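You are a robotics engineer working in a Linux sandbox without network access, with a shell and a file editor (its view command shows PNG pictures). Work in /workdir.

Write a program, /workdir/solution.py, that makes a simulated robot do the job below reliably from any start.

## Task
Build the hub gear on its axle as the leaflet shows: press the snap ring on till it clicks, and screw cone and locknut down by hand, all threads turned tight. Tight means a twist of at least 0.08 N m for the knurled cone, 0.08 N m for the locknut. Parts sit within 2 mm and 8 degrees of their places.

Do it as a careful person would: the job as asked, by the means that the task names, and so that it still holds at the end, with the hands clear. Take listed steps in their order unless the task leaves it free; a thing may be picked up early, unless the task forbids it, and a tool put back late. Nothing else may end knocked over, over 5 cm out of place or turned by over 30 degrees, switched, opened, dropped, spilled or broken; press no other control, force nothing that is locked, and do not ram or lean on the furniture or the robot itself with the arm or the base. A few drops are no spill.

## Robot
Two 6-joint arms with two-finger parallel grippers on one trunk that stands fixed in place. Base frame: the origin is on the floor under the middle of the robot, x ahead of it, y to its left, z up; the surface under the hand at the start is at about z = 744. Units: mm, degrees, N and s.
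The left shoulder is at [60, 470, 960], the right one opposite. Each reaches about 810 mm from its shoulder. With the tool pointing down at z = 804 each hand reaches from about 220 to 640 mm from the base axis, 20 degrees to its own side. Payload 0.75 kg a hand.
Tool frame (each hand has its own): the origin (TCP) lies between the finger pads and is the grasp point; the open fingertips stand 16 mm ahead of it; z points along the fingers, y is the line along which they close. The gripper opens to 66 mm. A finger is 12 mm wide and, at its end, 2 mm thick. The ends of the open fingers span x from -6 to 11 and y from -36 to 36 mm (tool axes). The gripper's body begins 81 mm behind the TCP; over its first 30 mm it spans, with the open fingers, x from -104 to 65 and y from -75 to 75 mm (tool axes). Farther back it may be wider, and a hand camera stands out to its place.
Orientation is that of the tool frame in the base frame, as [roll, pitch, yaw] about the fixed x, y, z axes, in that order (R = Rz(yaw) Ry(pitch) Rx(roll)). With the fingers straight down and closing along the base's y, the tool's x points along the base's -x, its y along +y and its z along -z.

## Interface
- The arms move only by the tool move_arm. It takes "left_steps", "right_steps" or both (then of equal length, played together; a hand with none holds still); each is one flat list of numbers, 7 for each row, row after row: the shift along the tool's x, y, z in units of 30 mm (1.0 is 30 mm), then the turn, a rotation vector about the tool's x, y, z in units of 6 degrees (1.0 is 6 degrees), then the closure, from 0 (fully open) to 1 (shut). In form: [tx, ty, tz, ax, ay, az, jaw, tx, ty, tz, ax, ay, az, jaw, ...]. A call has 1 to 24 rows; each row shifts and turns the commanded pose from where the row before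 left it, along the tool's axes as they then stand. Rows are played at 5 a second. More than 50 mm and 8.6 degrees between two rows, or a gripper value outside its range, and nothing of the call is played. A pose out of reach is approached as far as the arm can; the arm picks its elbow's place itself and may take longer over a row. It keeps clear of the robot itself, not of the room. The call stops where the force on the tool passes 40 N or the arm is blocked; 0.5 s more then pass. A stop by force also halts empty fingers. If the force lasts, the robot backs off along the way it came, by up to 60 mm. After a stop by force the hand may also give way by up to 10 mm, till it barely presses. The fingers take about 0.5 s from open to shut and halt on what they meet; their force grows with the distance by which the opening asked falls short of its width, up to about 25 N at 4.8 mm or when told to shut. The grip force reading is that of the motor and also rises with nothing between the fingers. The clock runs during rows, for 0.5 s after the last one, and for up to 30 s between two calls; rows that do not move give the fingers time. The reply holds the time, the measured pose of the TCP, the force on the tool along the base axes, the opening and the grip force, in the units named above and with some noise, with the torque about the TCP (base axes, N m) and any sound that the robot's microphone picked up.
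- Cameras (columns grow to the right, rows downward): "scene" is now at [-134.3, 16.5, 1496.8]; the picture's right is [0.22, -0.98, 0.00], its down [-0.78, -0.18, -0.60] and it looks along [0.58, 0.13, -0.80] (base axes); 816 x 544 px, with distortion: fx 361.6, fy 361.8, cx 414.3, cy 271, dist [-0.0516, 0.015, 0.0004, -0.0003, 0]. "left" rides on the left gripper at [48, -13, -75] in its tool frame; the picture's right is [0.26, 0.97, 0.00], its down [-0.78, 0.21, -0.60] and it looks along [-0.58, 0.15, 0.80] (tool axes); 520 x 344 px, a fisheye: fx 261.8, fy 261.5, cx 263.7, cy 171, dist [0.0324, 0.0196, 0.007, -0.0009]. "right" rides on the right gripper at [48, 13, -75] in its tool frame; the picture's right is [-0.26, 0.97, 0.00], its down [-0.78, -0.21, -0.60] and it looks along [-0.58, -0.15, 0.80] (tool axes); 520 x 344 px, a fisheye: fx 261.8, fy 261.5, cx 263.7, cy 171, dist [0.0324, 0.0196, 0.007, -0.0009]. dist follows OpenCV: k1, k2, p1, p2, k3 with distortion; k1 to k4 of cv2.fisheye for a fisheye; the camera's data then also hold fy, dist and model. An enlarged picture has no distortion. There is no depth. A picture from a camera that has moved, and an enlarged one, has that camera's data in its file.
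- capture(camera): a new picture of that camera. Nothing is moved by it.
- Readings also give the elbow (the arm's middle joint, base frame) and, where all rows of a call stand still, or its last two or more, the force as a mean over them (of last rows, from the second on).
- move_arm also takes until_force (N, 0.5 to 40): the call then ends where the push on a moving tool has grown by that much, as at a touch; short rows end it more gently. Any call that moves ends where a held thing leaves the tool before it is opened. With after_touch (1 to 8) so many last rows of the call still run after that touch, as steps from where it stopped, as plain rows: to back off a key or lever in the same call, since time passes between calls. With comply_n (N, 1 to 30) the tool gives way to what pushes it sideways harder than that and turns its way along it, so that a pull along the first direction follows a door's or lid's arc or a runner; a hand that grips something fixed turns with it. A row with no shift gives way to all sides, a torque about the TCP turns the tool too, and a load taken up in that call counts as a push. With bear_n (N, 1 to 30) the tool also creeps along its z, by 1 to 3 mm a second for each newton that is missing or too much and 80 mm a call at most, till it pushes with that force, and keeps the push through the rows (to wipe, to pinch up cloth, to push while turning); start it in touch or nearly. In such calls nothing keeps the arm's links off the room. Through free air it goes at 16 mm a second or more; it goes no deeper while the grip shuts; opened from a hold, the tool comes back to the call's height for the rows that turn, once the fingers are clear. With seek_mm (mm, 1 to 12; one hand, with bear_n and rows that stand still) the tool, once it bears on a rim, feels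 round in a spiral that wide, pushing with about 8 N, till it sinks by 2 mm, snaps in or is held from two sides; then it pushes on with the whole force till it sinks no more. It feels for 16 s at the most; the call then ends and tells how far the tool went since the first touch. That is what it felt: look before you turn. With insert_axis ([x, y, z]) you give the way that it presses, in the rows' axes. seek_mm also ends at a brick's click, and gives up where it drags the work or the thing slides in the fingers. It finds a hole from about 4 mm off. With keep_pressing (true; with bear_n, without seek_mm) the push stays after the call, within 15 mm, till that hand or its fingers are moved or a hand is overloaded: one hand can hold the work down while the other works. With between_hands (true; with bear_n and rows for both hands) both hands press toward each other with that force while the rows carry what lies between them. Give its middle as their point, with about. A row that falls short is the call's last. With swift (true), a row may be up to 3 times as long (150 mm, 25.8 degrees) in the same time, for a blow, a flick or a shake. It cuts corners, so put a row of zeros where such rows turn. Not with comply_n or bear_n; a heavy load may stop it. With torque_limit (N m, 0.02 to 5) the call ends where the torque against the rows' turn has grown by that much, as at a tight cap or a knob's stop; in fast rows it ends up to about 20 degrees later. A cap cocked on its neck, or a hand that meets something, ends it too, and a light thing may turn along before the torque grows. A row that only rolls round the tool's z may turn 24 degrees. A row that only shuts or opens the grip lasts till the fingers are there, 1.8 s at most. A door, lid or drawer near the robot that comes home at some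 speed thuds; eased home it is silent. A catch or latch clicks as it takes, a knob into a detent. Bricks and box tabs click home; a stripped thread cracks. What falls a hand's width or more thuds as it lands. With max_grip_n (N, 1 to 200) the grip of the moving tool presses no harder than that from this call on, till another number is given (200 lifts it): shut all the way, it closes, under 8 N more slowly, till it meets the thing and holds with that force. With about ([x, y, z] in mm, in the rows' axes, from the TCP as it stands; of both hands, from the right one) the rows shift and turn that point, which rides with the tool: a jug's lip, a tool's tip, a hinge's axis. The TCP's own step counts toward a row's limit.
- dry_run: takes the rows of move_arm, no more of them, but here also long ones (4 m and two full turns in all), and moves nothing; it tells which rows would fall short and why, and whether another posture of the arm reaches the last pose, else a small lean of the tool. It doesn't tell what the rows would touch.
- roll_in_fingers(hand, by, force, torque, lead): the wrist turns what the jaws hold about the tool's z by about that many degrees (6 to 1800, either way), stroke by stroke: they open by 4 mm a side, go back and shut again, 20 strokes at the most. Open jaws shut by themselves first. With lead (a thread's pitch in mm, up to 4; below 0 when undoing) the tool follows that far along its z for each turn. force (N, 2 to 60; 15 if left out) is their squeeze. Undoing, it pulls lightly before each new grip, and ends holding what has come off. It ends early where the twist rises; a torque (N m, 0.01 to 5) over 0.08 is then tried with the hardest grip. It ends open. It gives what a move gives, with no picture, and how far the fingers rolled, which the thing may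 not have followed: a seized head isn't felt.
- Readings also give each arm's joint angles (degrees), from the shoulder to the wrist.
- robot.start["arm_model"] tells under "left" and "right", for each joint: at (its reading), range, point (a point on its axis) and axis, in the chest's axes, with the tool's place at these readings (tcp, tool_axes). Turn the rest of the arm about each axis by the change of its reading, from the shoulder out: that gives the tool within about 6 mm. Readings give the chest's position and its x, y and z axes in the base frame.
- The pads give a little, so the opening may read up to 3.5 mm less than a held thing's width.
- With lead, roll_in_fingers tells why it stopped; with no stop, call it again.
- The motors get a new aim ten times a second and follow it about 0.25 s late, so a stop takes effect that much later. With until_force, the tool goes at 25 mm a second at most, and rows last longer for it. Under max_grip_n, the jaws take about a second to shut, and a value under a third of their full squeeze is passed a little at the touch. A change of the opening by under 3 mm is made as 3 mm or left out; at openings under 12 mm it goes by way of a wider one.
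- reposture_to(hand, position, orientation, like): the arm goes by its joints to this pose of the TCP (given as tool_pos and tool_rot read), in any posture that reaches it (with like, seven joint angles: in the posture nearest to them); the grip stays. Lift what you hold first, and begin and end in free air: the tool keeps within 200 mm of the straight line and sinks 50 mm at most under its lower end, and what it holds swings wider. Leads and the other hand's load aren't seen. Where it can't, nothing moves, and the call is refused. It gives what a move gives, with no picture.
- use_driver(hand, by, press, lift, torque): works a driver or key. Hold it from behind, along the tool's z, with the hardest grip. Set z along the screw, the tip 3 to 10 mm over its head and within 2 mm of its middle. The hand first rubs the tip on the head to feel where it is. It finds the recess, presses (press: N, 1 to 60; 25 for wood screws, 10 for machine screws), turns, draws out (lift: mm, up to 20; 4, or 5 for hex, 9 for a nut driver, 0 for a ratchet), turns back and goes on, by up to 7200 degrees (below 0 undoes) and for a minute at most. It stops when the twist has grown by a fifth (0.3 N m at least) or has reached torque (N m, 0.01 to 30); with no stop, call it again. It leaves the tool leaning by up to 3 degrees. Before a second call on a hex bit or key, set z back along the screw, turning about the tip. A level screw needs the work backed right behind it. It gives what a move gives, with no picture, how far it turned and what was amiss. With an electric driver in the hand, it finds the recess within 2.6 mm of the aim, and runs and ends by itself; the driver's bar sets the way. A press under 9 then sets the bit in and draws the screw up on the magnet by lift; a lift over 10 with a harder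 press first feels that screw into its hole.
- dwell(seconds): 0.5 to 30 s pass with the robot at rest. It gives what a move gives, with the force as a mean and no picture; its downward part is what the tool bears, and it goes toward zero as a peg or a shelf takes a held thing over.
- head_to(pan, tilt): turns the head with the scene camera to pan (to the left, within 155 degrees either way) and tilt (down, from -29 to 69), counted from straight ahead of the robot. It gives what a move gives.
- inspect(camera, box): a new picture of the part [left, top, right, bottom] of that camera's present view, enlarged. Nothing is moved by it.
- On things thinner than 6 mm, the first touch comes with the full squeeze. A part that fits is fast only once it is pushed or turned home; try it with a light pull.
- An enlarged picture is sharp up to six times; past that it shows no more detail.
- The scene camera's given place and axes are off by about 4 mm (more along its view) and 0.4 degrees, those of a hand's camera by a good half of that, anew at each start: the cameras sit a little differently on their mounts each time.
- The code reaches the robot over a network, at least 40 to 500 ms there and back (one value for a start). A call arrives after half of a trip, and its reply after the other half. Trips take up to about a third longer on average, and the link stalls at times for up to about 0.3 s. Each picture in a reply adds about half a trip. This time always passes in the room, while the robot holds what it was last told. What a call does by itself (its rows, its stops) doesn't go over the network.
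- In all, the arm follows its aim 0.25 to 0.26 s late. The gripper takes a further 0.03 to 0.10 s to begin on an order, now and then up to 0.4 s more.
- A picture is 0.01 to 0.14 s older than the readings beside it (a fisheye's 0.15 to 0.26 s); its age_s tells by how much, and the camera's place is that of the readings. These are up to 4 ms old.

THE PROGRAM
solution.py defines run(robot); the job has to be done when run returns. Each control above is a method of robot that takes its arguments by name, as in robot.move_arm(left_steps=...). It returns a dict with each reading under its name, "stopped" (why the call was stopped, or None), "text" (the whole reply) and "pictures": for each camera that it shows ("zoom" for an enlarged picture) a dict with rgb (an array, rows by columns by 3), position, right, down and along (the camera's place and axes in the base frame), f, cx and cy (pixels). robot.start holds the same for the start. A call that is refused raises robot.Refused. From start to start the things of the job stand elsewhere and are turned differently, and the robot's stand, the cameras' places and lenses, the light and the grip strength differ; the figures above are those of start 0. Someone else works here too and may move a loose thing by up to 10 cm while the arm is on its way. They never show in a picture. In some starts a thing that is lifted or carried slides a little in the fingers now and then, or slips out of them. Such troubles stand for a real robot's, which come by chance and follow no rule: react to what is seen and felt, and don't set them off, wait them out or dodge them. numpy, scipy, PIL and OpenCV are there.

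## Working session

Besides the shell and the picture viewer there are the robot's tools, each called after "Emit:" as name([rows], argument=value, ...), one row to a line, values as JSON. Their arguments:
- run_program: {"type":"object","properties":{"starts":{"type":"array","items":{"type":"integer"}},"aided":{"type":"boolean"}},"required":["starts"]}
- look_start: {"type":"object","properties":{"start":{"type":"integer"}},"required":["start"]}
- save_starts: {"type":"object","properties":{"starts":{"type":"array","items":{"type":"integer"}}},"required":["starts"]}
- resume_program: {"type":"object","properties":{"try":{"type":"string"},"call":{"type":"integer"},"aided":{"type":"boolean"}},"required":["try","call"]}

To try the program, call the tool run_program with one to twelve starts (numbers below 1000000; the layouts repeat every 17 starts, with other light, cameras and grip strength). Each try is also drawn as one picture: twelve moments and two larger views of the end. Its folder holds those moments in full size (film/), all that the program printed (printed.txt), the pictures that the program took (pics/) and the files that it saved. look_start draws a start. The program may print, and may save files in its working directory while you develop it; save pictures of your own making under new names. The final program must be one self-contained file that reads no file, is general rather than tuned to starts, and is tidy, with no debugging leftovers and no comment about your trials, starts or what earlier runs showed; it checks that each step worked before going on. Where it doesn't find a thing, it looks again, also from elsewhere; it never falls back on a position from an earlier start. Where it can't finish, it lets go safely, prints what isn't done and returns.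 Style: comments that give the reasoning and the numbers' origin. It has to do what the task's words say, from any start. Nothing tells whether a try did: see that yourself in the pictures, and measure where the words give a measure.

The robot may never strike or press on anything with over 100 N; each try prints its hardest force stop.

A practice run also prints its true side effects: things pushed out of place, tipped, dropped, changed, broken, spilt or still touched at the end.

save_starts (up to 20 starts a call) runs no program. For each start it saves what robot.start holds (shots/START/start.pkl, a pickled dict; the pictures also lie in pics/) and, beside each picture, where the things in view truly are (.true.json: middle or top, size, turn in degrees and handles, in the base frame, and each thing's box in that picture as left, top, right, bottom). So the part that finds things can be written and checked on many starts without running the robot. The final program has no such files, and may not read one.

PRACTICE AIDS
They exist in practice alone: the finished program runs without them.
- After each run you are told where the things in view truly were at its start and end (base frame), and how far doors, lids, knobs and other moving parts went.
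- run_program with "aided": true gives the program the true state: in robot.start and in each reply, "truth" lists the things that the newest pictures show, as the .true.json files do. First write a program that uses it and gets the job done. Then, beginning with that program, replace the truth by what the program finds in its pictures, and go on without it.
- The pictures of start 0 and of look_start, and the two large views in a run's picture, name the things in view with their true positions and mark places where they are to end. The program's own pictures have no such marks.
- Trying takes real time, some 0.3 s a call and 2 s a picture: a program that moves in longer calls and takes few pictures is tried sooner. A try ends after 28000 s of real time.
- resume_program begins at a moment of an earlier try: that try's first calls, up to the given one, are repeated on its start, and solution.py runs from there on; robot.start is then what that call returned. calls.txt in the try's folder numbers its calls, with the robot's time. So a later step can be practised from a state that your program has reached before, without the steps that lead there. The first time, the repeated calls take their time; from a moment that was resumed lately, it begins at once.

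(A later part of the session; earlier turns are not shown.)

```bash
cd /workdir; cat src/10_* src/20_* src/30_*
```

```text
"""Builds the hub gear on its axle, in the leaflet's order.

The arms are soft and lie degrees from where they are read, while the parts fit with a few tenths
of a mm. So the program first calibrates both arms on the axle stand. It then measures every part
in the fingers and every seat with the camera of the hand that does the job, and looks at each
part again after letting go. After any trouble it frees its hands, searches the bench and goes on.
"""

import math
from copy import copy
from functools import cache
from itertools import permutations, product

import cv2
import numpy as np
from scipy.optimize import least_squares
from scipy.spatial import ConvexHull
from scipy.spatial.transform import Rotation

# ---------------------------------------------------------------------------------------------
# Frames. Lengths are in mm, angles in degrees; a pose is a 4 x 4 matrix.
# ---------------------------------------------------------------------------------------------

DEG = math.pi / 180
UP = np.array([0.0, 0.0, 1.0])


def rot(vector):
    return cv2.Rodrigues(np.asarray(vector, float) * DEG)[0]


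def rotvec(matrix):
    return Rotation.from_matrix(matrix).as_rotvec() / DEG


def rot_y(angle):
    return rot([0, angle, 0])


def rot_z(angle):
    return rot([0, 0, angle])


def pose(position=(0, 0, 0), rotation=None):
    T = np.eye(4)
    T[:3, 3] = position
    if rotation is not None:
        T[:3, :3] = rotation
    return T


def inverse(T):
    return pose(-T[:3, :3].T @ T[:3, 3], T[:3, :3].T)


def apply(T, points):
    return np.asarray(points, float) @ T[:3, :3].T + T[:3, 3]


def shifted(T, shift):
    return pose(T[:3, 3] + shift, T[:3, :3])


def turned(T, vector, about):
    """T turned by a rotation vector (base axes) about a point."""
    R = rot(vector)
    return pose(about + R @ (T[:3, 3] - about), R @ T[:3, :3])


def unlikeness(poses, T):
    """About the square of the angle (in radians) by which each of the poses is turned from T."""
    return 3 - (poses[..., :3, :3] * T[:3, :3]).sum((-1, -2))


def unit(v):
    return v / (np.linalg.norm(v, axis=-1, keepdims=True) + 1e-12)


def norm(v):
    return float(np.linalg.norm(v))


def wrap(angle, period=360.0):
    return (angle + period / 2) % period - period / 2


def heading(v):
    return math.atan2(v[1], v[0]) / DEG


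def polar(radius, angle, z=0.0):
    return np.array([radius * math.cos(angle * DEG), radius * math.sin(angle * DEG), z])


def lean_of(T):
    return math.acos(np.clip(T[2, 2], -1, 1)) / DEG


def yaw_of(T):
    return math.atan2(T[1, 0] - T[0, 1], T[0, 0] + T[1, 1]) / DEG


# ---------------------------------------------------------------------------------------------
# Seeing. Each thing is a wire model; its pose is found by laying the wires on the picture's
# edges. This needs no colour thresholds, so the light and the cameras' colour casts matter little.
# ---------------------------------------------------------------------------------------------

CHANCE = 0.25  # how well a wrong pose's edges match at best, on average


class Shape:
    """Edges to look for, and the solids that can hide them, in the thing's own frame."""

    def __init__(self):
        self.points, self.tangents = np.zeros((0, 3)), np.zeros((0, 3))
        self.tags = np.zeros(0, int)
        self.barrels, self.tubes, self.blocks = [], [], []

    def _edge(self, points, tangents, tag):
        self.points = np.vstack([self.points, points])
        self.tangents = np.vstack([self.tangents, unit(tangents)])
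        self.tags = np.append(self.tags, np.full(len(points), tag))
        return self

    def circle(self, radius, z, at=(0, 0), tag=0, span=(0, 360), step=1.0):
        count = max(6, int(np.clip(2 * math.pi * radius / step, 28, 120) * (span[1] - span[0]) / 360))
        a = (span[0] + (np.arange(count) + 0.5) / count * (span[1] - span[0])) * DEG
        c, s = np.cos(a), np.sin(a)
        return self._edge(np.stack([at[0] + radius * c, at[1] + radius * s, 0 * a + z], 1),
                          np.stack([-s, c, 0 * a], 1), tag)

    def line(self, a, b, tag=0, step=1.0):
        a, b = np.asarray(a, float), np.asarray(b, float)
        count = max(1, int(round(norm(b - a) / step)))
        t = (np.arange(count)[:, None] + 0.5) / count
        return self._edge(a + t * (b - a), np.tile(b - a, (count, 1)), tag)

    def outline(self, corners, z, tag=0, step=1.0):
        for a, b in zip(corners, np.roll(corners, -1, 0)):
            self.line([a[0], a[1], z], [b[0], b[1], z], tag, step)
        return self

    def barrel(self, radius, z0, z1, at=(0, 0), tag=0):
        """A cylinder's two side contours, which depend on where it is seen from."""
        self.barrels.append((radius, z0, z1, np.asarray(at, float), tag))
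        return self

    def tube(self, inner, outer, z0, z1, at=(0, 0)):
        self.tubes.append((inner, outer, z0, z1, np.asarray(at, float)))
        return self

    def block(self, corners):
        """A convex solid, kept as its faces' planes."""
        self.blocks.append(ConvexHull(np.asarray(corners, float)).equations)
        return self

    def prism(self, corners, z0, z1):
        return self.block([[x, y, z] for x, y in corners for z in (z0, z1)])

    def add(self, other, T):
        """Take in another shape that stands upright at T, but for its tagged edges."""
        plain, z = other.tags == 0, T[2, 3]
        self._edge(apply(T, other.points[plain]), other.tangents[plain] @ T[:3, :3].T, 0)
        self.barrels += [(r, z0 + z, z1 + z, apply(T, [*at, 0])[:2], 0)
                         for r, z0, z1, at, tag in other.barrels if not tag]
        self.tubes += [(r0, r1, z0 + z, z1 + z, apply(T, [*at, 0])[:2]) for r0, r1, z0, z1, at in other.tubes]
        self.blocks += [planes @ inverse(T) for planes in other.blocks]
        return self

    def edges(self, eye):
        points, tangents, tags = [self.points], [self.tangents], [self.tags]
        for radius, z0, z1, at, tag in self.barrels:
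            way = eye[:2] - at
            if norm(way) > 1.2 * radius:
                count = int(np.clip((z1 - z0) / 0.8, 3, 30))
                z = z0 + (np.arange(count) + 0.5) / count * (z1 - z0)
                for side in (-1, 1):
                    foot = polar(radius, heading(way) + side * math.acos(radius / norm(way)) / DEG)
                    points.append(foot + [at[0], at[1], 0] + z[:, None] * UP)
                    tangents.append(np.tile(UP, (count, 1)))
                    tags.append(np.full(count, tag))
        return np.vstack(points), np.vstack(tangents), np.concatenate(tags)

    def holds(self, points):
        """Which points lie more than a mm deep in one of the solids."""
        held = np.zeros(len(points), bool)
        for inner, outer, z0, z1, at in self.tubes:
            r, z = np.linalg.norm(points[:, :2] - at, axis=1), points[:, 2]
            held |= (r > inner + (inner > 0)) & (r < outer - 1) & (z > z0 + 1) & (z < z1 - 1)
        for planes in self.blocks:
            held |= (points @ planes[:, :3].T + planes[:, 3]).max(1) < -1
        return held

    def hides(self, points, eye, grow):
        """Which points lie behind one of the solids, these being grown by so many mm."""
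        way = eye - points
        hidden = np.zeros(len(points), bool)
        rise = np.where(np.abs(way[:, 2]) < 1e-6, 1e-6, way[:, 2])
        for inner, outer, z0, z1, at in self.tubes:
            ta, tb = (z0 - grow - points[:, 2]) / rise, (z1 + grow - points[:, 2]) / rise
            t0, t1 = np.maximum(np.minimum(ta, tb), 0), np.minimum(np.maximum(ta, tb), 1)
            p, w = points[:, :2] - at, way[:, :2]
            nearest = np.minimum(np.maximum(-(p * w).sum(1) / ((w * w).sum(1) + 1e-9), t0), t1)
            r0, r1, least = (np.linalg.norm(p + t[:, None] * w, axis=1) for t in (t0, t1, nearest))
            hidden |= (t0 < t1) & (least < outer + grow) & (np.maximum(r0, r1) > inner - grow - (inner == 0))
        for planes in self.blocks:
            out, rate = points @ planes[:, :3].T + planes[:, 3] - grow, way @ planes[:, :3].T
            t = -out / np.where(np.abs(rate) < 1e-9, 1e-9, rate)
            hidden |= np.where(rate < 0, t, 0).max(1).clip(0) < np.where(rate >= 0, t, 1).min(1).clip(None, 1)
        return hidden


class View:
    """An enlarged picture (it has no distortion) with the pose that its camera is taken to have."""

    def __init__(self, picture, camera=None):
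        self.camera = camera_pose(picture) if camera is None else camera
        self.f, self.centre = picture["f"], np.array([picture["cx"], picture["cy"]])
        self.rgb = np.asarray(picture["rgb"], np.float32)
        self.size = np.array(self.rgb.shape[1::-1])
        # The square root evens out the contrast of dark and of bright parts.
        self.image = cv2.GaussianBlur(16 * np.sqrt(self.rgb + 8), (0, 0), 0.8)
        self._fields = {}

    def project(self, points):
        p = (np.asarray(points, float) - self.camera[:3, 3]) @ self.camera[:3, :3]
        return self.f * p[..., :2] / np.maximum(p[..., 2:], 1.0) + self.centre

    def ray(self, pixel):
        return self.camera[:3, :3] @ np.append((np.asarray(pixel) - self.centre) / self.f, 1)

    def on_level(self, pixel, z):
        way = self.ray(pixel)
        return self.camera[:3, 3] + way * (z - self.camera[2, 3]) / way[2]

    def scale(self, point):
        """Pixels per mm at a point."""
        return self.f / max(1.0, (point - self.camera[:3, 3]) @ self.camera[:3, 2])

    def inside(self, pixels, margin=3):
        return ((pixels > margin) & (pixels < self.size - 1 - margin)).all(-1)

    def sample(self, pixels, image=None):
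        pixels = np.asarray(pixels, np.float32)
        flat = pixels.reshape(len(pixels), -1, 2)
        got = cv2.remap(self.image if image is None else image, flat[..., 0], flat[..., 1],
                        cv2.INTER_LINEAR, borderMode=cv2.BORDER_REPLICATE)
        return got.reshape(pixels.shape[:-1] + (-1,))

    def field(self, shrink):
        if shrink not in self._fields:
            small = cv2.resize(self.image, None, fx=1 / shrink, fy=1 / shrink, interpolation=cv2.INTER_AREA)
            self._fields[shrink] = edge_field(small)
        return self._fields[shrink]

    def visible(self, shape, T, others=(), tags=None):
        """The shape's edge points (base frame) that nothing hides, with their tangents."""
        eye = apply(inverse(T), self.camera[:3, 3])
        points, tangents, tag = shape.edges(eye)
        keep = ~shape.hides(points, eye, -0.08)
        if tags is not None:
            keep &= np.isin(tag, tags)
        points, tangents, tag = apply(T, points[keep]), tangents[keep] @ T[:3, :3].T, tag[keep]
        keep = (points - self.camera[:3, 3]) @ self.camera[:3, 2] > 10
        for other, place, grow in others:
            back = inverse(place)
            keep &= ~other.hides(apply(back, points), apply(back, self.camera[:3, 3]), grow)
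        return points[keep], tangents[keep], tag[keep]

    def normals(self, points, tangents):
        pixels = self.project(points)
        along = unit(self.project(points + 0.1 * tangents) - pixels)
        return pixels, np.stack([-along[:, 1], along[:, 0]], 1)


def camera_pose(picture):
    u, _, vt = np.linalg.svd(np.stack([picture[k] for k in ("right", "down", "along")], 1))
    return pose(picture["position"], u @ vt)


def edge_field(image, floor=2.5):
    """Each pixel's edge direction as a doubled angle, so that dark-to-light and light-to-dark
    count alike. Its length saturates, so a faint true edge counts about as much as a glaring one."""
    gx, gy = (cv2.Sobel(image, cv2.CV_32F, *d, scale=1 / 8) for d in ((1, 0), (0, 1)))
    xx, yy, xy = (gx * gx).mean(2), (gy * gy).mean(2), (gx * gy).mean(2)
    return np.dstack([xx - yy, 2 * xy]) / (xx + yy + floor ** 2)[..., None]


def doubled(normals):
    return np.stack([normals[:, 0] ** 2 - normals[:, 1] ** 2, 2 * normals[:, 0] * normals[:, 1]], 1)


def slide_scores(field, pixels, normals, reach):
    """How well the edges fit for every shift of up to so many pixels."""
    low = np.floor(pixels.min(0)).astype(int)
    cell = np.round(pixels - low).astype(int)
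    pattern = np.zeros((cell[:, 1].max() + 1, cell[:, 0].max() + 1, 2), np.float32)
    np.add.at(pattern, (cell[:, 1], cell[:, 0]), doubled(normals) / len(pixels))
    move = np.float32([[1, 0, reach - low[0]], [0, 1, reach - low[1]]])
    window = cv2.warpAffine(field, move, (pattern.shape[1] + 2 * reach, pattern.shape[0] + 2 * reach),
                            flags=cv2.INTER_NEAREST)
    return cv2.matchTemplate(window, pattern, cv2.TM_CCORR)


def slide(view, shape, guesses, reach_mm, others=(), tags=None, shrink=2):
    """The best of the guessed poses, each shifted across the line of sight to where it fits best.
    The edges' evidence is summed, or a pose would win merely by hiding those that do not fit."""
    best = (-np.inf, guesses[0])
    for T in guesses:
        points, tangents, _ = view.visible(shape, T, others, tags)
        if len(points) < 8:
            continue
        middle = points.mean(0)
        scale = view.scale(middle)
        reach = int(reach_mm * scale / shrink) + 1
        pixels, normals = view.normals(points, tangents)
        keep = view.inside(pixels, -reach * shrink)
        if keep.sum() < 8:
            continue
        scores = slide_scores(view.field(shrink), (pixels[keep] + 0.5) / shrink - 0.5, normals[keep], reach)
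        row, column = np.unravel_index(scores.argmax(), scores.shape)
        total = (scores[row, column] - CHANCE) * keep.sum()
        if total > best[0]:
            best = (total, shifted(T, view.camera[:3, :2] @ [column - reach, row - reach] * shrink / scale))
    return best[1]


def matches(view, shape, T, others=()):
    """For each edge point in view, how well an edge of the picture runs along it (from -1 to 1), and its pixel."""
    pixels, normals = view.normals(*view.visible(shape, T, others)[:2])
    keep = view.inside(pixels)
    if keep.sum() < 8:
        return np.zeros(1), np.zeros((1, 2))
    shrink = 1 if view.scale(T[:3, 3]) < 5 else 2
    found = view.sample((pixels[keep] + 0.5) / shrink - 0.5, view.field(shrink))
    return (found * doubled(normals[keep])).sum(1), pixels[keep]


def agreement(view, shape, T, others=()):
    """About 0.8 for a right pose."""
    return float(matches(view, shape, T, others)[0].mean())


def evidence(view, shape, T, others=()):
    return float((matches(view, shape, T, others)[0] - CHANCE).sum())


def nearest_edges(view, pixels, normals, reach):
    """Along each normal: the offset of the likeliest edge, and that edge's strength."""
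    steps = np.arange(-math.ceil(reach) - 2, math.ceil(reach) + 2.1, 0.5)
    along = np.stack([normals[:, 1], -normals[:, 0]], 1)
    line = pixels[:, None] + steps[None, :, None] * normals[:, None]
    profile = sum(view.sample(line + k * along[:, None]) for k in (-1.5, 0, 1.5)) / 3
    slope = np.sqrt(((profile[:, 2:] - profile[:, :-2]) ** 2).mean(2))
< truncated lines 355-409 >
...    step = np.zeros(6)
        for _ in range(4):
            weight = trust * np.clip(1 - ((offset - J @ step) / (0.9 * reach)) ** 2, 0, 1) ** 2
            info = J.T @ (J * weight[:, None])
            step = np.linalg.solve(info + prior, J.T @ (weight * offset) - prior @ pose_step(T, expected))
        T = stepped(T, step)
        found = (np.abs(offset - J @ step) < 1.0) & (strength > 1.5)
        fit = Fit(T, float(found.mean()), int(found.sum()))
    return fit


# ---------------------------------------------------------------------------------------------
# The kit. Sizes were measured in calibrated close-ups. A part's frame has its origin in the
# middle of its underside and z along its axis.
# ---------------------------------------------------------------------------------------------

AXLE_TOP, AXLE_RADIUS, SUN_TOP = 116.0, 4.75, 54.0
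PIN_CIRCLE = 16.8
PAWL = np.array([(7.55, -3.34), (7.55, -0.61), (-4.41, 3.27), (-7.42, 1.98), (-7.42, -2.03), (-5.42, -3.34)])
POCKET = np.array([(7.8, 13.77), (7.8, 17.0), (-4.5, 21.0), (-7.81, 19.58), (-7.81, 15.21), (-5.64, 13.77)])
POCKET_RADIUS = 17.45        # where the pawl's outline has equal play on all sides of the pocket
PLATE = 1  # the tag of the edges on the stand's base plate


def rectangle(a, b):
    return np.array([[a, b], [-a, b], [-a, -b], [a, -b]], float)


def teeth(count, root, tip, root_width, tip_width, phase=0.0):
    corners = ((root, -root_width), (tip, -tip_width), (tip, tip_width), (root, root_width))
    return np.array([polar(r, phase + k * 360 / count + w / 2 / r / DEG)[:2]
                     for k in range(count) for r, w in corners])


def axle_shape():
    s = Shape().outline(rectangle(31.84, 31.84), 3.9, PLATE, 2).prism(rectangle(31.84, 31.84), 0, 3.9)
    for corner in rectangle(25, 25):
        s.circle(3.96, 5.05, corner, PLATE)
    s.prism(rectangle(13.9, 17.8), 0, 24).circle(13.1, 25.8, tag=PLATE).tube(0, 13.1, 23, 25.8)
    s.circle(9.35, 43).barrel(9.35, 29, 43).tube(0, 9.35, 24, 43)
    s.outline(teeth(21, 7.6, 9.28, 1.78, 0.86, -90), SUN_TOP, step=1.2).tube(0, 9.1, 43, SUN_TOP)
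    s.barrel(4.68, 57, 92).tube(0, 4.68, 43, AXLE_TOP - 0.9)
    return s.circle(4.08, AXLE_TOP, step=0.6).barrel(4.74, 97, 114)


def cage_shape():
    s = Shape().circle(15.35, 5).circle(9.63, 5).circle(15.35, 1.46).circle(9.63, 1.46).tube(9.63, 15.35, 1.46, 5)
    for k in range(10):
        s.circle(2.27, 5, polar(12.5, 36 * k)[:2], tag=1)
    return s


def carrier_shape():
    s = Shape().circle(28.89, 9.7).circle(9.7, 10).circle(28.89, 0.5).circle(9.7, 0.5)
    s.barrel(28.89, 1, 9).tube(9.7, 28.89, 0.5, 10)
    for k in range(3):
        s.circle(3.13, 10, polar(PIN_CIRCLE, 90 + 120 * k)[:2], step=0.5)
    return s


def pin_shape():
    s = Shape().circle(2.11, 20).circle(3.02, 19).circle(3.02, 0.9).circle(2.11, 0).barrel(3.02, 1, 19)
    return s.tube(0, 3.02, 0.9, 19).tube(0, 2.11, 0, 20)


def planet_shape():
    s = Shape().circle(3.82, 10, step=0.5).circle(3.2, 9.37).tube(3.2, 8.4, 0, 9.37).tube(3.82, 7.3, 0, 10)
    return s.outline(teeth(21, 7.45, 8.54, 1.66, 1.3), 10, tag=1, step=0.6).barrel(9.08, 1, 9, tag=1)


def gear_ring_shape():
    s = Shape().circle(29, 17).circle(29, 0.5).barrel(29, 1, 16).circle(24, 22).circle(24, 17)
    s.circle(11.3, 22).circle(11.3, 17).circle(5.92, 17).tube(5.92, 29, 0.5, 17).tube(11.3, 24, 10, 22)
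    return s.outline(POCKET, 22, step=0.5).outline(-POCKET, 22, step=0.5)


def pawl_shape():
    after = unit(np.roll(PAWL, -1, 0) - PAWL) @ [[0, 1], [-1, 0]]
    before = np.roll(after, 1, 0)
    face = PAWL + 0.4 * (after + before) / (1 + (after * before).sum(1))[:, None]  # inside its bevel
    s = Shape().outline(face, 13, step=0.6).outline(PAWL, 12.55, step=0.6).outline(PAWL, 0.83, step=0.7)
    for x, y in PAWL:
        s.line([x, y, 1], [x, y, 12.3])
    return s.block([(*corner, z) for corners, z in ((PAWL, 0.83), (PAWL, 12.55), (face, 13)) for corner in corners])


def clutch_shape():
    s = Shape().circle(4.96, 12, step=0.6).circle(11.04, 0.86).barrel(11.04, 1, 8)
    s.tube(4.96, 11.04, 0.86, 8).tube(4.96, 7.53, 0, 12)
    for a in range(0, 360, 90):
        R = rot_z(a)
        s.circle(11.04, 12, span=(a - 15, a + 15), step=0.6).circle(7.53, 12, span=(a + 26, a + 64), step=0.6)
        s.circle(11.04, 8.05, span=(a + 18, a + 72), step=0.6)
        s.prism([(R @ [x, y, 0])[:2] for x in (6, 10.5) for y in (-3.17, 3.17)], 1, 12)
        for y in (-3.17, 3.17):
            s.line(R @ [7, y, 12], R @ [10.5, y, 12], step=0.5).line(R @ [10.57, y, 12], R @ [10.57, y, 8.2], step=0.7)
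    return s


def ball_ring_shape():
    s = Shape().circle(29, 15.8).circle(29, 0.5).barrel(29, 1, 15).circle(21, 18).circle(16.5, 18)
    return s.circle(16.1, 15).circle(9.55, 15).tube(9.55, 29, 0.5, 15).tube(16.5, 21, 10, 18)


def driver_shape():
    s = Shape().circle(4.92, 22, step=0.6).circle(21.06, 12).circle(21.06, 8).barrel(17.25, 12.5, 20.5)
    s.circle(9.1, 0.8).circle(4.92, 0.6)
    s.tube(4.9, 9.1, 0.8, 8).tube(4.9, 21.06, 8, 12).tube(4.9, 15, 12, 22).tube(4.9, 17.25, 12, 21)
    for a in (90, 210, 330):
        R = rot_z(a)
        s.circle(16.35, 22, span=(a + 13, a + 107)).circle(17.25, 21.1, span=(a + 13, a + 107))
        s.circle(17.25, 12, span=(a + 13, a + 107)).line(R @ [15.09, -3.25, 22], R @ [15.09, 3.25, 22], step=0.4)
        for y in (-3.25, 3.25):
            s.line(R @ [15.09, y, 22], R @ [16, y, 22], step=0.3)
            s.line(R @ [16.97, y, 21], R @ [16.97, y, 12.5], step=0.8)
    return s


def dust_ring_shape():
    return Shape().circle(27, 3).circle(17.34, 3).circle(27, 0).tube(17.34, 27, 0, 3)


def sprocket_shape():
    s = Shape().tube(17.55, 22.67, 0, 3)
    for k in range(13):
        R, between = rot_z(180 + k * 360 / 13), rot_z(180 + (k + 0.5) * 360 / 13)
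        s.line(R @ [29.2, -1.83, 3], R @ [29.2, 1.83, 3], step=0.8)
        s.line(between @ [22.67, -0.8, 3], between @ [22.67, 0.8, 3])
        s.prism([(R @ [x, side * y, 0])[:2] for x, y in ((22, 2.9), (29.2, 1.83)) for side in (-1, 1)], 0, 3)
        for side in (-1, 1):
            s.line(R @ [29.2, side * 1.83, 3], R @ [24.78, side * 2.54, 3], step=0.8)
    for a in (90, 210, 330):
        R = rot_z(a)
        s.circle(17.55, 3, span=(a + 10, a + 110)).line(R @ [15.45, -2.77, 3], R @ [15.45, 2.77, 3], step=0.3)
        for y in (-2.77, 2.77):
            s.line(R @ [15.45, y, 3], R @ [17.2, y, 3], step=0.3)
    return s


def snap_ring_shape():
    s = Shape().circle(17.57, 2.8).circle(20.15, 2.8).circle(17.52, 0.55).circle(20.24, 0.55)
    return s.tube(17.57, 20.15, 0.55, 2.8)


def cone_shape():
    s = Shape().circle(11.86, 9).circle(5.39, 9, step=0.6).circle(4.97, 8.56)
    return s.circle(12.16, 1.4).barrel(12.21, 2, 8).tube(4.97, 11.86, 1.4, 8.56).tube(5.39, 11.86, 1.4, 9)


def nut_shape():
    corners = np.array([polar(9.87, 60 * k)[:2] for k in range(6)])
    s = Shape().circle(5.76, 8, step=0.6).circle(4.97, 7.25).outline(corners, 0.4).tube(4.97, 8.54, 0.4, 7.25)
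    for k, (x, y) in enumerate(corners):
        R = rot_z(60 * k + 30)
        s.line([x, y, 1], [x, y, 7], step=0.7).line(R @ [8.54, -2.3, 8], R @ [8.54, 2.3, 8], step=0.5)
        s.circle(8.86, 8, span=(60 * k - 13, 60 * k + 13), step=0.6)
        s.prism([(R @ [u, v, 0])[:2] for u, v in ((6, 3.4), (6, -3.4), (8.54, 4.9), (8.54, -4.9))], 0.4, 7.3)
    return s


class Grip:
    """The hand's bearing in the part's frame, the width between the fingers, the point between
    them, by how much the line along which they close slopes, and how far they reach past the point.
    A makeshift grip is for places where no other one reaches."""

    def __init__(self, bearing, width, point=(0, 0), slope=0, past=0, makeshift=False):
        self.bearing, self.width, self.point, self.slope, self.past = bearing, width, point, slope, past
        self.makeshift = makeshift


def all_round(width, count=60, first=0.0, past=0):
    return [Grip(first + k * 360 / count, width, past=past) for k in range(count)]


def circles(*profile):
    """Points on the circles that have these radii and heights."""
    return [polar(r, a, z) for r, z in profile for a in range(0, 360, 15)]


class Kind:
    """A kind of part.
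    period: its look repeats every so many degrees about its axis (0: it is round).
    turn: it may be built in turned by any multiple of this.
    face: the ring (inner radius, outer radius, height) that shows its tone from above.
    tip: how high over its underside the fingers end when they hold it.
    posts: upright cylinders (x, y, radius, top) that hold it, for keeping clear of it.
    falls: the attitudes in which it can lie when it has toppled.
    rims: its outermost points, if it is no plain tube."""

    def __init__(self, name, count, shape, radius, height, period, turn, tone, face, tip, grips, posts=None, falls=(),
                 rims=None):
        self.name, self.count, self.shape, self.radius, self.height = name, count, shape, radius, height
        self.period, self.turn, self.tone, self.face, self.tip, self.grips = period, turn, tone, face, tip, grips
        self.posts, self.falls = np.array(posts or [(0, 0, radius, height)], float), falls
        self.rims = np.array(rims or circles(*product((radius, min(tube[0] for tube in shape.tubes)), (0, height))))

    def middle(self, T):
        return apply(T, [0, 0, self.height / 2])

    def lowest(self, T):
        return apply(T, self.rims)[:, 2].min()


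ON_SIDE, ON_HEAD = rot([90, 0, 0]), rot([180, 0, 0])
AXLE = axle_shape()
CAGE = Kind("ball cage", 2, cage_shape(), 15.4, 6, 36, 36, "brass", (10, 15, 5), 1.5, all_round(30.7))
CARRIER = Kind("planet carrier", 1, carrier_shape(), 29, 10, 120, 120, "black", (11, 28, 10), 3, all_round(58),
               falls=[ON_SIDE, ON_HEAD])
PIN = Kind("planet pin", 3, pin_shape(), 3, 20, 0, 6, "steel", (0, 2.6, 20), 12.5, all_round(6), falls=[ON_SIDE])
PLANET = Kind("planet gear", 3, planet_shape(), 9.1, 10, 360 / 21, 6, "steel", (4, 8, 10), 3.3, all_round(17),
              falls=[ON_SIDE])
GEAR_RING = Kind("gear ring", 1, gear_ring_shape(), 29, 22, 180, 180, "blue", (12, 28, 19), 8, all_round(58),
                 [(0, 0, 29, 17), (0, 0, 24, 22)], [ON_SIDE, ON_HEAD])
# Only the first two grips, square on its ends, take a pawl into its pocket. The others serve to
# move it: on its sides, along its back (which slants by 18 degrees) when it lies on that, or, where
# the axle is in the way, sloping or on its corners. From the last two it tends to square up to the pads.
PAWL_GRIPS = ([Grip(bearing, 14.95, (0, -1.3)) for bearing in (90, 270)]
              + [Grip(bearing, 6.5, (-3, -0.1)) for bearing in (0, 180)]
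              + [Grip(bearing, 15.9, (0, -1.3)) for bearing in (72, 252)]
              + [Grip(bearing, 16, (0, -1.3), slope, makeshift=True) for slope in (-22, 22) for bearing in (90, 270)]
              + [Grip(bearing, round(np.ptp(PAWL @ polar(1, bearing + 90)[:2])), (-0.5, -0.7), makeshift=True)
                 for bearing in range(0, 360, 18) if bearing % 180 not in (0, 72, 90)])
PAWL_KIND = Kind("pawl", 2, pawl_shape(), 8.2, 13, 360, 360, "black", (0, 4, 8), 7.6, PAWL_GRIPS,
                 [(-4.3, -0.1, 3.7, 13), (0, -0.8, 3.2, 13), (5, -1.7, 3, 13)],
                 [ON_SIDE, ON_SIDE.T @ rot_z(18), ON_HEAD], [(x, y, z) for x, y in PAWL for z in (0, 13)])
CLUTCH = Kind("bronze clutch", 1, clutch_shape(), 11, 12, 90, 90, "bronze", (5.5, 10.5, 10), 4.7, all_round(22),
              falls=[ON_SIDE, ON_HEAD])
BALL_RING = Kind("ball ring", 1, ball_ring_shape(), 29, 18, 0, 6, "steel", (11, 28, 16), 7, all_round(58),
                 [(0, 0, 29, 16), (0, 0, 21, 18)], [ON_SIDE, ON_HEAD])
# The driver is held by its flange, which the fingers meet first whichever way up it is. It does
# not stay on its side: from a lean of up to 73 degrees it falls upright, from more onto its head.
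DRIVER = Kind("sprocket driver", 1, driver_shape(), 21, 22, 120, 120, "steel", (6, 17, 21), 10, all_round(42.1, past=2),
              [(0, 0, 21, 12), (0, 0, 17.2, 22)], [rot([71, 0, 0]) @ rot_z(a) for a in (0, 40, 80)] + [ON_HEAD],
              circles((4.9, 0), (9.1, 0), (21, 8), (21, 12), (17.2, 22)))
DUST_RING = Kind("dust ring", 1, dust_ring_shape(), 27, 3, 0, 6, "black", (18, 26.5, 3), -0.7, all_round(54))
# With 13 teeth, each finger meets a tooth only where the grip lies a quarter of a pitch off one.
SPROCKET = Kind("three-lug sprocket", 1, sprocket_shape(), 29, 3, 360, 120, "steel", (17.5, 24, 3), -0.7,
                all_round(57, 26, 90 + 90 / 13))
SNAP_RING = Kind("snap ring", 1, snap_ring_shape(), 20.25, 3, 0, 6, "brass", (17.6, 20.2, 2.5), -0.7, all_round(40.6))
CONE = Kind("knurled cone", 1, cone_shape(), 12.2, 9, 0, 6, "blue", (5.5, 11.8, 9), 3.6, all_round(24.3),
            falls=[ON_SIDE])
NUT = Kind("locknut", 1, nut_shape(), 9.8, 8, 60, 60, "steel", (5.7, 8.8, 8), 3, all_round(17, 6, 30), falls=[ON_SIDE])
KINDS = (CAGE, CARRIER, PIN, PLANET, GEAR_RING, PAWL_KIND, CLUTCH, BALL_RING, DRIVER, DUST_RING, SPROCKET,
         SNAP_RING, CONE, NUT)
SLIM = (PIN, PAWL_KIND)  # these cannot lean on the mat: they stand upright or they lie

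# The kit's mat is one piece with the axle stand and the pegs that parts are laid out on. In the
# axle's frame: its extent in x and y, and for each peg the kind it is for, x, y, the radius and
# height of its seat, and the radius and height of its stub.
MAT = ((-183, 143), (-197, 197))
PEGS = [(CAGE, -98, 168, 13.5, 6, 9.3, 9), (CAGE, -98, 105, 13.5, 6, 9.3, 9), (CARRIER, -23, 118, 14, 4, 9.3, 9),
        (PIN, -160, 170, 8.5, 4, 0, 0), (PIN, -160, 127, 8.5, 4, 0, 0), (PIN, -160, 83.5, 8.5, 4, 0, 0),
        (PLANET, -161, 32, 6.3, 4, 2.7, 9), (PLANET, -161, -18, 6.3, 4, 2.7, 9), (PLANET, -161, -68, 6.3, 4, 2.7, 9),
        (CLUTCH, -98, 41.5, 8, 4, 4.3, 9), (CONE, -98, -22, 9, 4, 4.3, 9), (NUT, -98, -84, 7, 4, 4.3, 9),
        (DRIVER, -26, -112, 8.5, 4, 4.3, 12), (DUST_RING, 59, -165, 21, 8, 16.8, 11),
        (SPROCKET, 105, -70, 21, 10, 14.7, 13), (SNAP_RING, -98, -160, 18, 10, 17.2, 12.5)]

PADS = np.array([3.65, 0.0, 16.0])  # midway between the middles of the 10 mm wide fingertips (tool frame)


def fingers_shape(width):
    """Both fingers at this opening, with the edges that their own camera shows cleanly. They are
    toed in by 5.5 degrees, so they grip with their very ends."""
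    s = Shape()
    for side in (-1, 1):
        end, middle, root = (np.array([[x, side * (width / 2 + y), z] for x, y in corners]) for z, corners in (
            (16, ((-1.4, 0), (8.7, 0), (8.7, 1), (-1.4, 1))),
            (-30, ((-17.9, 4.4), (24.1, 4.4), (17.6, 22.6), (-17.9, 19.6))),
            (-50, ((-24.5, 6.4), (34, 6.4), (28, 28), (-24.5, 28)))))
        s.block(np.vstack([end, middle])).block(np.vstack([middle, root])).line(end[0], end[1], step=0.5)
        for k in (0, 2):
            s.line(end[k], end[k] + 0.8 * (middle[k] - end[k]), step=0.7)
    return s
```

```bash
cd /workdir; cat src/40_* src/50_*
```

```text
# ---------------------------------------------------------------------------------------------
# The arms. Link lengths and joint ranges are those of robot.start["arm_model"]. Joints are
# counted waist, shoulder, elbow, forearm roll, wrist pitch, wrist roll, as for the right arm.
# ---------------------------------------------------------------------------------------------

UPPER_ARM, FOREARM, HAND, CRANK = 305.85, 300.0, 199.8, 11.228
SHOULDERS = {"left": np.array([60.0, 470.0, 960.0]), "right": np.array([60.0, -470.0, 960.0])}
OPENING = 66.0
RUN_UP = 27.0  # a fine approach begins so far over its goal
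# By how much each joint trails its aim, whichever way it moves; refined while the arm works.
FRICTION = np.array([0.2, 0.75, 0.4, 0.06, 0.06, 0.2])
STIFFNESS = np.array([50, 290, 250, 11, 42, 11])  # N m/rad, from how far the joints give under a push


def forward(side, q):
    fore = rot_z(q[0]) @ rot_y(q[1] + q[2])
    wrist = SHOULDERS[side] + rot_z(q[0]) @ rot_y(q[1] + CRANK)[:, 2] * UPPER_ARM + fore[:, 2] * FOREARM
    R = fore @ rot_z(q[3]) @ rot_y(q[4]) @ rot_z(q[5])
    return pose(wrist + HAND * R[:, 2], R)


def joints(side, T):
    """The elbow-up joint angles for one tool pose or many; NaN where it is out of reach."""
    x, y, z = np.moveaxis(T[..., :3, 3] - HAND * T[..., :3, 2] - SHOULDERS[side], -1, 0)
    cosine = (x * x + y * y + z * z - UPPER_ARM ** 2 - FOREARM ** 2) / (2 * UPPER_ARM * FOREARM)
    bend, waist = np.arccos(np.where(np.abs(cosine) > 1, np.nan, cosine)), np.arctan2(y, x)
    upper = np.arctan2(np.hypot(x, y), z) - np.arctan2(FOREARM * np.sin(bend), UPPER_ARM + FOREARM * cosine)
    cw, sw, cp, sp = (f(a)[..., None] for a in (waist, upper + bend) for f in (np.cos, np.sin))
    out, across, up = cw * T[..., 0, :3] + sw * T[..., 1, :3], cw * T[..., 1, :3] - sw * T[..., 0, :3], T[..., 2, :3]
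    down, along = cp * out - sp * up, sp * out + cp * up  # the tool's axes as the forearm sees them
    return np.stack([waist, upper - CRANK * DEG, bend + CRANK * DEG, np.arctan2(across[..., 2], down[..., 2]),
                     np.arccos(np.clip(along[..., 2], -1, 1)), np.arctan2(along[..., 1], -along[..., 0])], -1) / DEG


def room(q):
    """Degrees left to the nearest joint limit. The elbow stays bent, so that it can still correct,
    and the wrist stays off its singular straight pose."""
    low, high = np.array([-170, -100, 22, -165, 15, -168]), np.array([170, 67, 170, 165, 120, 168])
    return np.nan_to_num(np.minimum(q - low, high - q).min(-1), nan=-1.0)


def loads(q):
    """The levers that gravity has on the shoulder, elbow and wrist pitch, each about 1 at most."""
    fore = rot_y(q[1] + q[2])
    hand = (fore @ rot_z(q[3]) @ rot_y(q[4]))
    wrist = hand[1, 1] * hand[0, 2] - hand[0, 1] * hand[1, 2]
    elbow = fore[0, 2] + 0.25 * hand[0, 2]
    return np.array([0, 0.6 * math.sin((q[1] + CRANK) * DEG) + 0.4 * elbow, elbow,
                     fore[1, 2] * hand[0, 2] - fore[0, 2] * hand[1, 2], wrist, 0])


def to_pixels(picture, points):
    """Where points, given in the camera's own axes, fall in its plain picture."""
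    x, y, z = np.asarray(points, float).T
    k = picture["dist"]
    if picture.get("model") == "fisheye":
        t = np.arctan2(np.hypot(x, y), z)
        stretch = t * (1 + k[0] * t ** 2 + k[1] * t ** 4 + k[2] * t ** 6 + k[3] * t ** 8) / (np.hypot(x, y) + 1e-9)
    else:
        r2 = (x * x + y * y) / z ** 2
        stretch = (1 + k[0] * r2 + k[1] * r2 ** 2) / z
    return np.stack([picture["f"] * x * stretch + picture["cx"], picture["f"] * y * stretch + picture["cy"]], 1)


def box_around(picture, camera, points, margin):
    """The box of the plain picture that holds these points with a margin (mm), or None."""
    local = apply(inverse(camera), np.atleast_2d(points))
    if local[:, 2].min() < 15:
        return None
    pixels = to_pixels(picture, np.vstack([local + margin * np.array(d) for d in
                                           ((1, 0, 0), (-1, 0, 0), (0, 1, 0), (0, -1, 0))]))
    size = np.array(picture["rgb"].shape[1::-1])
    low, high = np.clip(pixels.min(0), 0, size), np.clip(pixels.max(0), 0, size)
    return [int(round(v)) for v in (*low, *high)] if (high - low).min() > 10 else None


class Trouble(Exception):
    """A step did not work out."""


class Arm:
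    """One arm. Its poses are true ones: the readings, corrected by the calibration. The joints are
    soft, so each aim is set ahead by the sag and the friction that the joint will trail by."""

    def __init__(self, robot, side):
        self.robot, self.side = robot, side
        self.lens = robot.start["pictures"][side]
        model = robot.start["arm_model"][side]
        start = pose(robot.start[side + "_tool_pos"], np.array(model["tool_axes"]).T)
        self.given_mount = inverse(start) @ camera_pose(self.lens)
        self.errors = np.zeros(15)  # joint offsets (6), flex under gravity (3), camera mount (6)
        self.trail = np.stack([np.zeros(6), FRICTION], 1)
        self.doubt = np.tile(np.diag([0.2, 0.1]) ** 2, (6, 1, 1))
        self.sticking = 0.5  # by how many mm more the waist trails in the small steps of a fine approach
        self.opening, self.heard, self.stop = OPENING, "", ""  # stop: why its last move was cut short
        self.part = self.held = None  # what it holds, and that thing's pose in the tool frame
        self.rest_pose = pose([300, 0.92 * SHOULDERS[side][1], 1010], rot_y(180))
        self.read(robot.start)
        self.restart()

    def read(self, reply):
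        self.reply = reply
        R = Rotation.from_euler("xyz", reply[self.side + "_tool_rot"], degrees=True).as_matrix()
        q = joints(self.side, pose(reply[self.side + "_tool_pos"], R))
        self.q = self.q if np.isnan(q).any() else q
        self.width = reply[self.side + "_gripper_width"]
        self.twist = -float(R[:, 2] @ reply[self.side + "_torque"])  # against rolling clockwise
        self.heard += str(reply.get("heard") or "")
        if reply.get("heard"): print('    heard', reply["heard"])  #dbg

    def bend(self, q, errors=None):
        errors = self.errors if errors is None else errors
        return errors[:6] + loads(q) * [0, errors[6], errors[7], errors[8], errors[8], 0]

    def mount(self, errors=None):
        errors = self.errors if errors is None else errors
        return self.given_mount @ pose(errors[9:12], rot(errors[12:15]))

    def true_pose(self, q, errors=None):
        return forward(self.side, q + self.bend(q, errors))

    @property
    def tool(self):
        return self.true_pose(self.q)

    @property
    def camera(self):
        return self.tool @ self.mount()

    def fingers(self, grow):
        """The fingers as a hider. Their pads give, so on a part they stand wider than they read."""
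        return fingers_shape(self.width + 1.3 * (self.part is not None)), self.tool, grow

    def hiders(self, grow):
        load = [] if self.part is None else [(self.part.kind.shape, self.tool @ self.held, 0.7)]
        return [self.fingers(grow)] + load

    def outline(self, width):
        """Points on the hand and on what it holds (tool frame)."""
        points = hand_points(width)
        return points if self.part is None else np.vstack([points, apply(self.held, self.part.kind.rims)])

    def readings_for(self, T):
        q = joints(self.side, T)
        return q - self.bend(q - self.bend(q))

    def sag(self, q):
        return loads(q) * [0, 1.5, 0.5, 0.0, 0.0, 0] + self.trail[:, 0]

    def learn(self, before):
        """A Kalman step on the sag and the friction of each joint that has just moved freely. The
        robot's own inverse kinematics scatters the joints by 0.05 to 0.2 degrees."""
        miss = self.q - self.want
        for j, scatter in enumerate((0.05, 0.12, 0.2, 0.12, 0.2, 0.15)):
            moved = (self.q[j] - before[j]) * self.way[j]
            if moved > 0.4:
                h = np.array([1.0, -self.way[j]])
                P = self.doubt[j] + np.diag([0.01 + 0.002 * min(moved, 20), 0.003]) ** 2
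                gain = P @ h / (h @ P @ h + scatter ** 2)
                self.trail[j] += gain * np.clip(miss[j], -0.6, 0.6)
                self.doubt[j] = P - np.outer(gain, h @ P)

    def rates(self, q, point):
        """By how many mm a point of the tool moves for a degree of each joint."""
        here = apply(self.true_pose(q), point)
        return np.stack([apply(self.true_pose(q + 0.1 * e), point) - here for e in np.eye(6)], 1) / 0.1

    def bearing_down(self, q, point, force):
        """Where to aim the joints so that, held up at q, a point of the tool pushes straight down.
        Merely aiming lower would also push outward, with more than half of that force."""
        return q - force * self.rates(q, point)[2] / 1000 / DEG ** 2 / STIFFNESS

    def send(self, aims, opening=None, rest=0, **options):
        """Run the motors' aim through these poses, then rest for so many rows."""
        self.opening = self.opening if opening is None else opening
        rows = []
        for aim in aims:
            whole = pose_step(aim, self.aim)
            for left in range(int(max(norm(whole[:3]) / 49, norm(whole[3:]) / 8.4)) + 1, 0, -1):
                # The robot rounds each row to 0.1 mm and 0.01 degrees; so is it here, to keep count.
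                step = pose_step(inverse(self.aim) @ aim, np.eye(4)) / left
                shift, turn = step[:3].round(1), step[3:].round(2)
                rows.append([*(shift / 30), *(turn / 6)])
                self.aim = self.aim @ pose(shift, rot(turn))
        rows += [[0.0] * 6] * rest
        closure = float(np.clip(1 - self.opening / OPENING, 0, 1))
        for k in range(0, len(rows), 24):
            steps = [float(v) for row in rows[k:k + 24] for v in (*row, closure)]
            self.read(self.robot.move_arm(**{self.side + "_steps": steps}, **options))
            self.stop = str(self.reply["stopped"]) if aims else self.stop
            if self.reply["stopped"]:
                print('STOPPED', self.reply["stopped"], self.reply["text"][:300])  #dbg
                self.restart()
                raise Trouble(f"the {self.side} arm was stopped: {self.reply['stopped']}")

    def lead(self, q):
        """The aim that brings the joints from where they were last wanted to these readings."""
        # A waist that is to stay gets no lead, or it would creep on.
        moving = np.abs(q - self.want) > [0.06, 0.01, 0.01, 0.01, 0.01, 0.01]
        self.way, self.want = np.where(moving, np.sign(q - self.want), self.way * [0, 1, 1, 1, 1, 1]), q
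        return forward(self.side, q - self.sag(q) + self.trail[:, 1] * self.way)

    def restart(self):
        """At the start and after a stop, the robot's aim is the pose that it measures."""
        self.want, self.way, self.aim = self.q, np.zeros(6), forward(self.side, self.q)

    def room(self, T):
        return room(joints(self.side, T) - self.errors[:6])

    def astray(self):
        """A pose beyond a joint's range changes the robot's aim without a word; it shows as a miss."""
        miss = pose_step(self.tool, self.wanted)
        if norm(miss[:3]) > 12 or norm(miss[3:]) > 3: print('    miss', miss)  #dbg
        return norm(miss[:3]) > 14 or norm(miss[3:]) > 4

    @property
    def wanted(self):
        return self.true_pose(self.want)

    def line(self, goal, start=None, step=30.0):
        """Joint readings along a straight line."""
        start = self.wanted if start is None else start
        way = pose_step(goal, start)
        count = int(max(norm(way[:3]) / step, norm(way[3:]) / 6)) + 1
        return [self.readings_for(stepped(start, way * (k + 1) / count)) for k in range(count)]

    def go(self, path, opening=None, rest=1):
        """Move through a list of joint readings, one a row."""
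        if np.isnan(path).any():
            raise Trouble("a pose is out of reach")
        before = self.q
        self.send([self.lead(q) for q in path], opening, rest)
        self.learn(before)

    def jump(self, T):
        """Go by the joints to a pose in free air. This also makes the aim exactly known again."""
        self.aim = self.lead(self.readings_for(T))
        rpy = Rotation.from_matrix(self.aim[:3, :3]).as_euler("xyz", degrees=True)
        self.read(self.robot.reposture_to(hand=self.side, position=self.aim[:3, 3].tolist(), orientation=rpy.tolist(),
                                          like=list(self.reply[self.side + "_joint angles"])))

    def rise(self, height, rest=1):
        """Go straight up, as far as the arm reaches."""
        self.go([q for q in self.line(shifted(self.wanted, height * UP), step=8) if q[2] > 15], rest=rest)

    def shift(self, way):
        self.send([shifted(self.aim, way)])
        self.want = self.q

    def slants(self, goal):
        """Lines over a goal, nearly upright, each with how poorly the arm follows it. A joint that
        stops sticks in its friction and no longer answers to corrections, so the waist has to keep
        turning, and the elbow about as fast as the shoulder."""
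        q = self.readings_for(goal)
        out, across = polar(1, q[0]), polar(1, q[0] + 90)
        per_out, per_up = (q - self.readings_for(shifted(goal, -e)) for e in (out, UP))
        best = np.clip(-(per_up[2] - 0.9 * per_up[1]) / (per_out[2] - 0.9 * per_out[1]), -0.22, 0.22)
        lines = [(UP + share * best * out + side * across, 8 * (1 - share) * abs(best) + 8 * (0.14 - abs(side)))
                 for share in (1, 0.5, 0) for side in (0.14, -0.14, 0.07, -0.07)]
        return [(line, cost + 100 * (self.room(shifted(goal, RUN_UP * line)) < -0.9)) for line, cost in lines]

    def approach(self, goal, point, line, beyond=0.0):
        """Bring a point of the tool down a line to where it is in the goal pose, to about 0.3 mm.
        Each new orientation lands the hand up to a mm off, so the last steps are plain shifts, long
        enough to keep the joints sliding. About 0.7 of a miss carries over to the next step. Returns
        how far to the side the point ends."""
        target, across = apply(goal, point), polar(1, self.readings_for(goal)[0] + 90)
        ahead = -np.sign(line @ across) * across
        for redo in range(3):
            top = shifted(goal, RUN_UP * line)
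            if norm(apply(self.wanted, point) - apply(top, point)) > 1:
                self.go(self.line(top, step=10.0), rest=0)
            self.go([self.readings_for(shifted(goal, 18 * line))])
            mended = np.zeros(3)
            trace = []  #dbg
            axes = np.array([polar(1, self.q[0]), polar(1, self.q[0] + 90), UP])  #dbg
            for height, lower in ((18, 12), (12, 6), (6, -beyond)):
                miss = apply(self.tool, point) - target - height * line
                trace.append((axes @ miss).round(1))  #dbg
                if height == 6 and norm(miss[:2]) > 1.2 and redo < 2:
                    break
                step = np.clip(0.75 * miss - 0.1 * mended * [1, 1, 0], -4, 4)
                mended += step
                self.shift((max(lower, 0) - height) * line + min(lower, 0) * UP - step + self.sticking / 3 * ahead)
            else:
                print('    approach', *trace, (axes @ (apply(self.tool, point) - target + beyond * UP)).round(1), 'elbow', round(self.q[2]), axes @ line, round(self.sticking, 1))  #dbg
                miss = apply(self.tool, point) - target
                self.sticking = np.clip(self.sticking - 0.2 * np.clip(miss @ ahead, -1, 1), 0, 2.5)
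                return norm(miss[:2])
            print('    redo', *trace)  #dbg

    def look(self, points, margin):
        """An enlarged picture of what lies around these points, or None if they are out of view. The
        place that comes with a picture differs from the arm's readings by up to a mm. The moves go by
        the readings, so the picture must too, and by fresh ones, since the joints creep."""
        self.send([], rest=1)
        box = box_around(self.lens, self.camera, points, margin)
        if box is None:
            return None
        picture = self.robot.inspect(camera=self.side, box=box)["pictures"]["zoom"]
        return View(picture, self.camera)


# ---------------------------------------------------------------------------------------------
# Calibration. The hands lie degrees from where they are read. Views of the axle stand from several
# postures give each arm's joint offsets; a view of its own fingers gives the camera's mount.
# ---------------------------------------------------------------------------------------------

TABLE = 744.0
# The spreads that the robot's description gives for offsets, flex and camera mount.
ERROR_SPREAD = np.array([2, 2, 2, 4, 3, 5, 0.5, 0.5, 0.4, 2.5, 2.5, 2.5, 0.3, 0.3, 0.3])


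def hand_rotation(bearing, tilt, roll=0.0, sideways=0.0):
    """Fingers down, then swung by tilt toward the bearing. With no roll the camera trails."""
    return rot_z(bearing) @ rot([sideways, 0, 0]) @ rot_y(180 - tilt) @ rot_z(roll)


def viewpoint(arm, R, point, distance):
    """The tool pose from which the camera sees a point between the fingertips, so far away."""
    eye = arm.mount()[:3, 3]
    return pose(point - R @ (eye + distance * unit(PADS - eye)), R)


class Calibration:
    """Both arms' errors and the axle's pose, fitted to all that the hand cameras have seen."""

    def __init__(self, arms, axle):
        self.arms, self.axle, self.first_guess = arms, axle, axle
        self.stands, self.fingers = [], []

    def solve(self):
        middle = pose([0, 0, 50])

        def split(x):
            return {arm: x[15 * k:15 * k + 15] for k, arm in enumerate(self.arms)}, pose(x[30:33], rot_z(x[33]))

        def misfit(x):
            errors, axle = split(x)
            parts = [e / ERROR_SPREAD for e in errors.values()]
            parts.append(pose_step(axle, self.first_guess)[[0, 1, 2, 5]] / [6, 6, 1, 1])
            for arm, q, seen in self.stands:
                T = arm.true_pose(q, errors[arm]) @ arm.mount(errors[arm]) @ seen
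                parts.append(pose_step(T @ middle, axle @ middle) / [0.25, 0.25, 0.25, 0.12, 0.12, 0.12])
            for arm, seen in self.fingers:
                T = arm.mount(errors[arm]) @ seen
                parts.append(pose_step(T @ pose(PADS), pose(PADS)) / [0.25, 0.25, 0.25, 0.5, 0.5, 0.5])
            return np.concatenate(parts)

        start = np.concatenate([arm.errors for arm in self.arms] + [self.axle[:3, 3], [yaw_of(self.axle)]])
        result = least_squares(misfit, start, loss="soft_l1", f_scale=2.0, max_nfev=25)
        errors, self.axle = split(result.x)
        for arm in self.arms:
            arm.errors = errors[arm]
        self.left = misfit(result.x)[34:]  #dbg

    def see_fingers(self, arm):
        shape = fingers_shape(arm.width)
        view = arm.look(apply(arm.tool, [[3, -38, 16], [3, 38, 16], [0, -38, -12], [0, 38, -12]]), 8)
        guesses = [shifted(arm.tool, depth * view.camera[:3, 2]) for depth in (-6, -4, -2, 0, 2, 4, 6)]
        T = slide(view, shape, guesses, 8, shrink=3)
        fit = refine([(view, ())], shape, T, spread(3, 0.3, 0.3), arm.tool, reaches=(10, 8, 5, 3, 2, 2))
        show('fingers', view, [(shape, fit.T)], f'{fit.share:.2f}')  #dbg
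        if fit.share > 0.55:
            self.fingers.append((arm, inverse(view.camera) @ fit.T))
        return fit.share > 0.55

    def see_stand(self, arm):
        known = sum(a is arm for a, _, _ in self.stands)
        doubt = (40, 20, 12)[min(known, 2)]
        corners = [[x, y, 0] for x, y in rectangle(32, 32)] + [[0, 0, AXLE_TOP]]
        view = arm.look(apply(self.axle, corners), doubt * 0.7)
        if view is None:
            return False
        hiders = [arm.fingers(2.0)]
        eye, middle = view.camera[:3, 3], apply(self.axle, [0, 0, 20])
        line = unit(middle - eye)
        guesses = [turned(shifted(self.axle, depth * line), angle * line, eye)
                   for depth in ((-14, -7, 0, 7, 14) if known < 2 else (-5, 0, 5))
                   for angle in ((-9, -6, -3, 0, 3, 6, 9) if known < 2 else (-2, 0, 2))]
        T = slide(view, AXLE, guesses, doubt, tags=[PLATE], shrink=3)
        T = refine([(view, hiders)], AXLE, T, spread(20, 4, 4), tags=[PLATE], reaches=(10, 8, 6, 4, 3)).T
        fit = refine([(view, hiders)], AXLE, T, spread(20, 4, 4), reaches=(8, 6, 4, 3, 2, 2))
        show('stand', view, [(AXLE, fit.T, hiders)], f'{fit.share:.2f}')  #dbg
        good = fit.share > 0.45 and fit.count > 100
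        if good:
            self.stands.append((arm, arm.q, inverse(view.camera) @ fit.T))
        return good

    def viewpoints(self, arm):
        """Postures that differ much in all three wrist joints, since these carry the largest errors."""
        point = apply(self.axle, [0, 0, 55])
        bearing = heading(point - SHOULDERS[arm.side])
        far = ((10, 0, 0), (0, 60, 0), (22, 35, 20), (30, 0, 0), (22, -35, -20), (0, -60, 0))
        near = ((5, -105, 0), (15, -150, 0), (-8, 0, 0), (5, 105, 0), (15, 150, 0))
        for k, (tilt, roll, sideways) in enumerate(far + near):
            distance, leeway = (230, 50) if k < len(far) else (180, 32)
            for more in range(0, 50, 5):
                T = viewpoint(arm, hand_rotation(bearing, tilt + more, roll, sideways), point, distance + more)
                T[2, 3] = max(T[2, 3], TABLE + AXLE_TOP + leeway)
                if arm.room(T) > 3:
                    yield T
                    break
```

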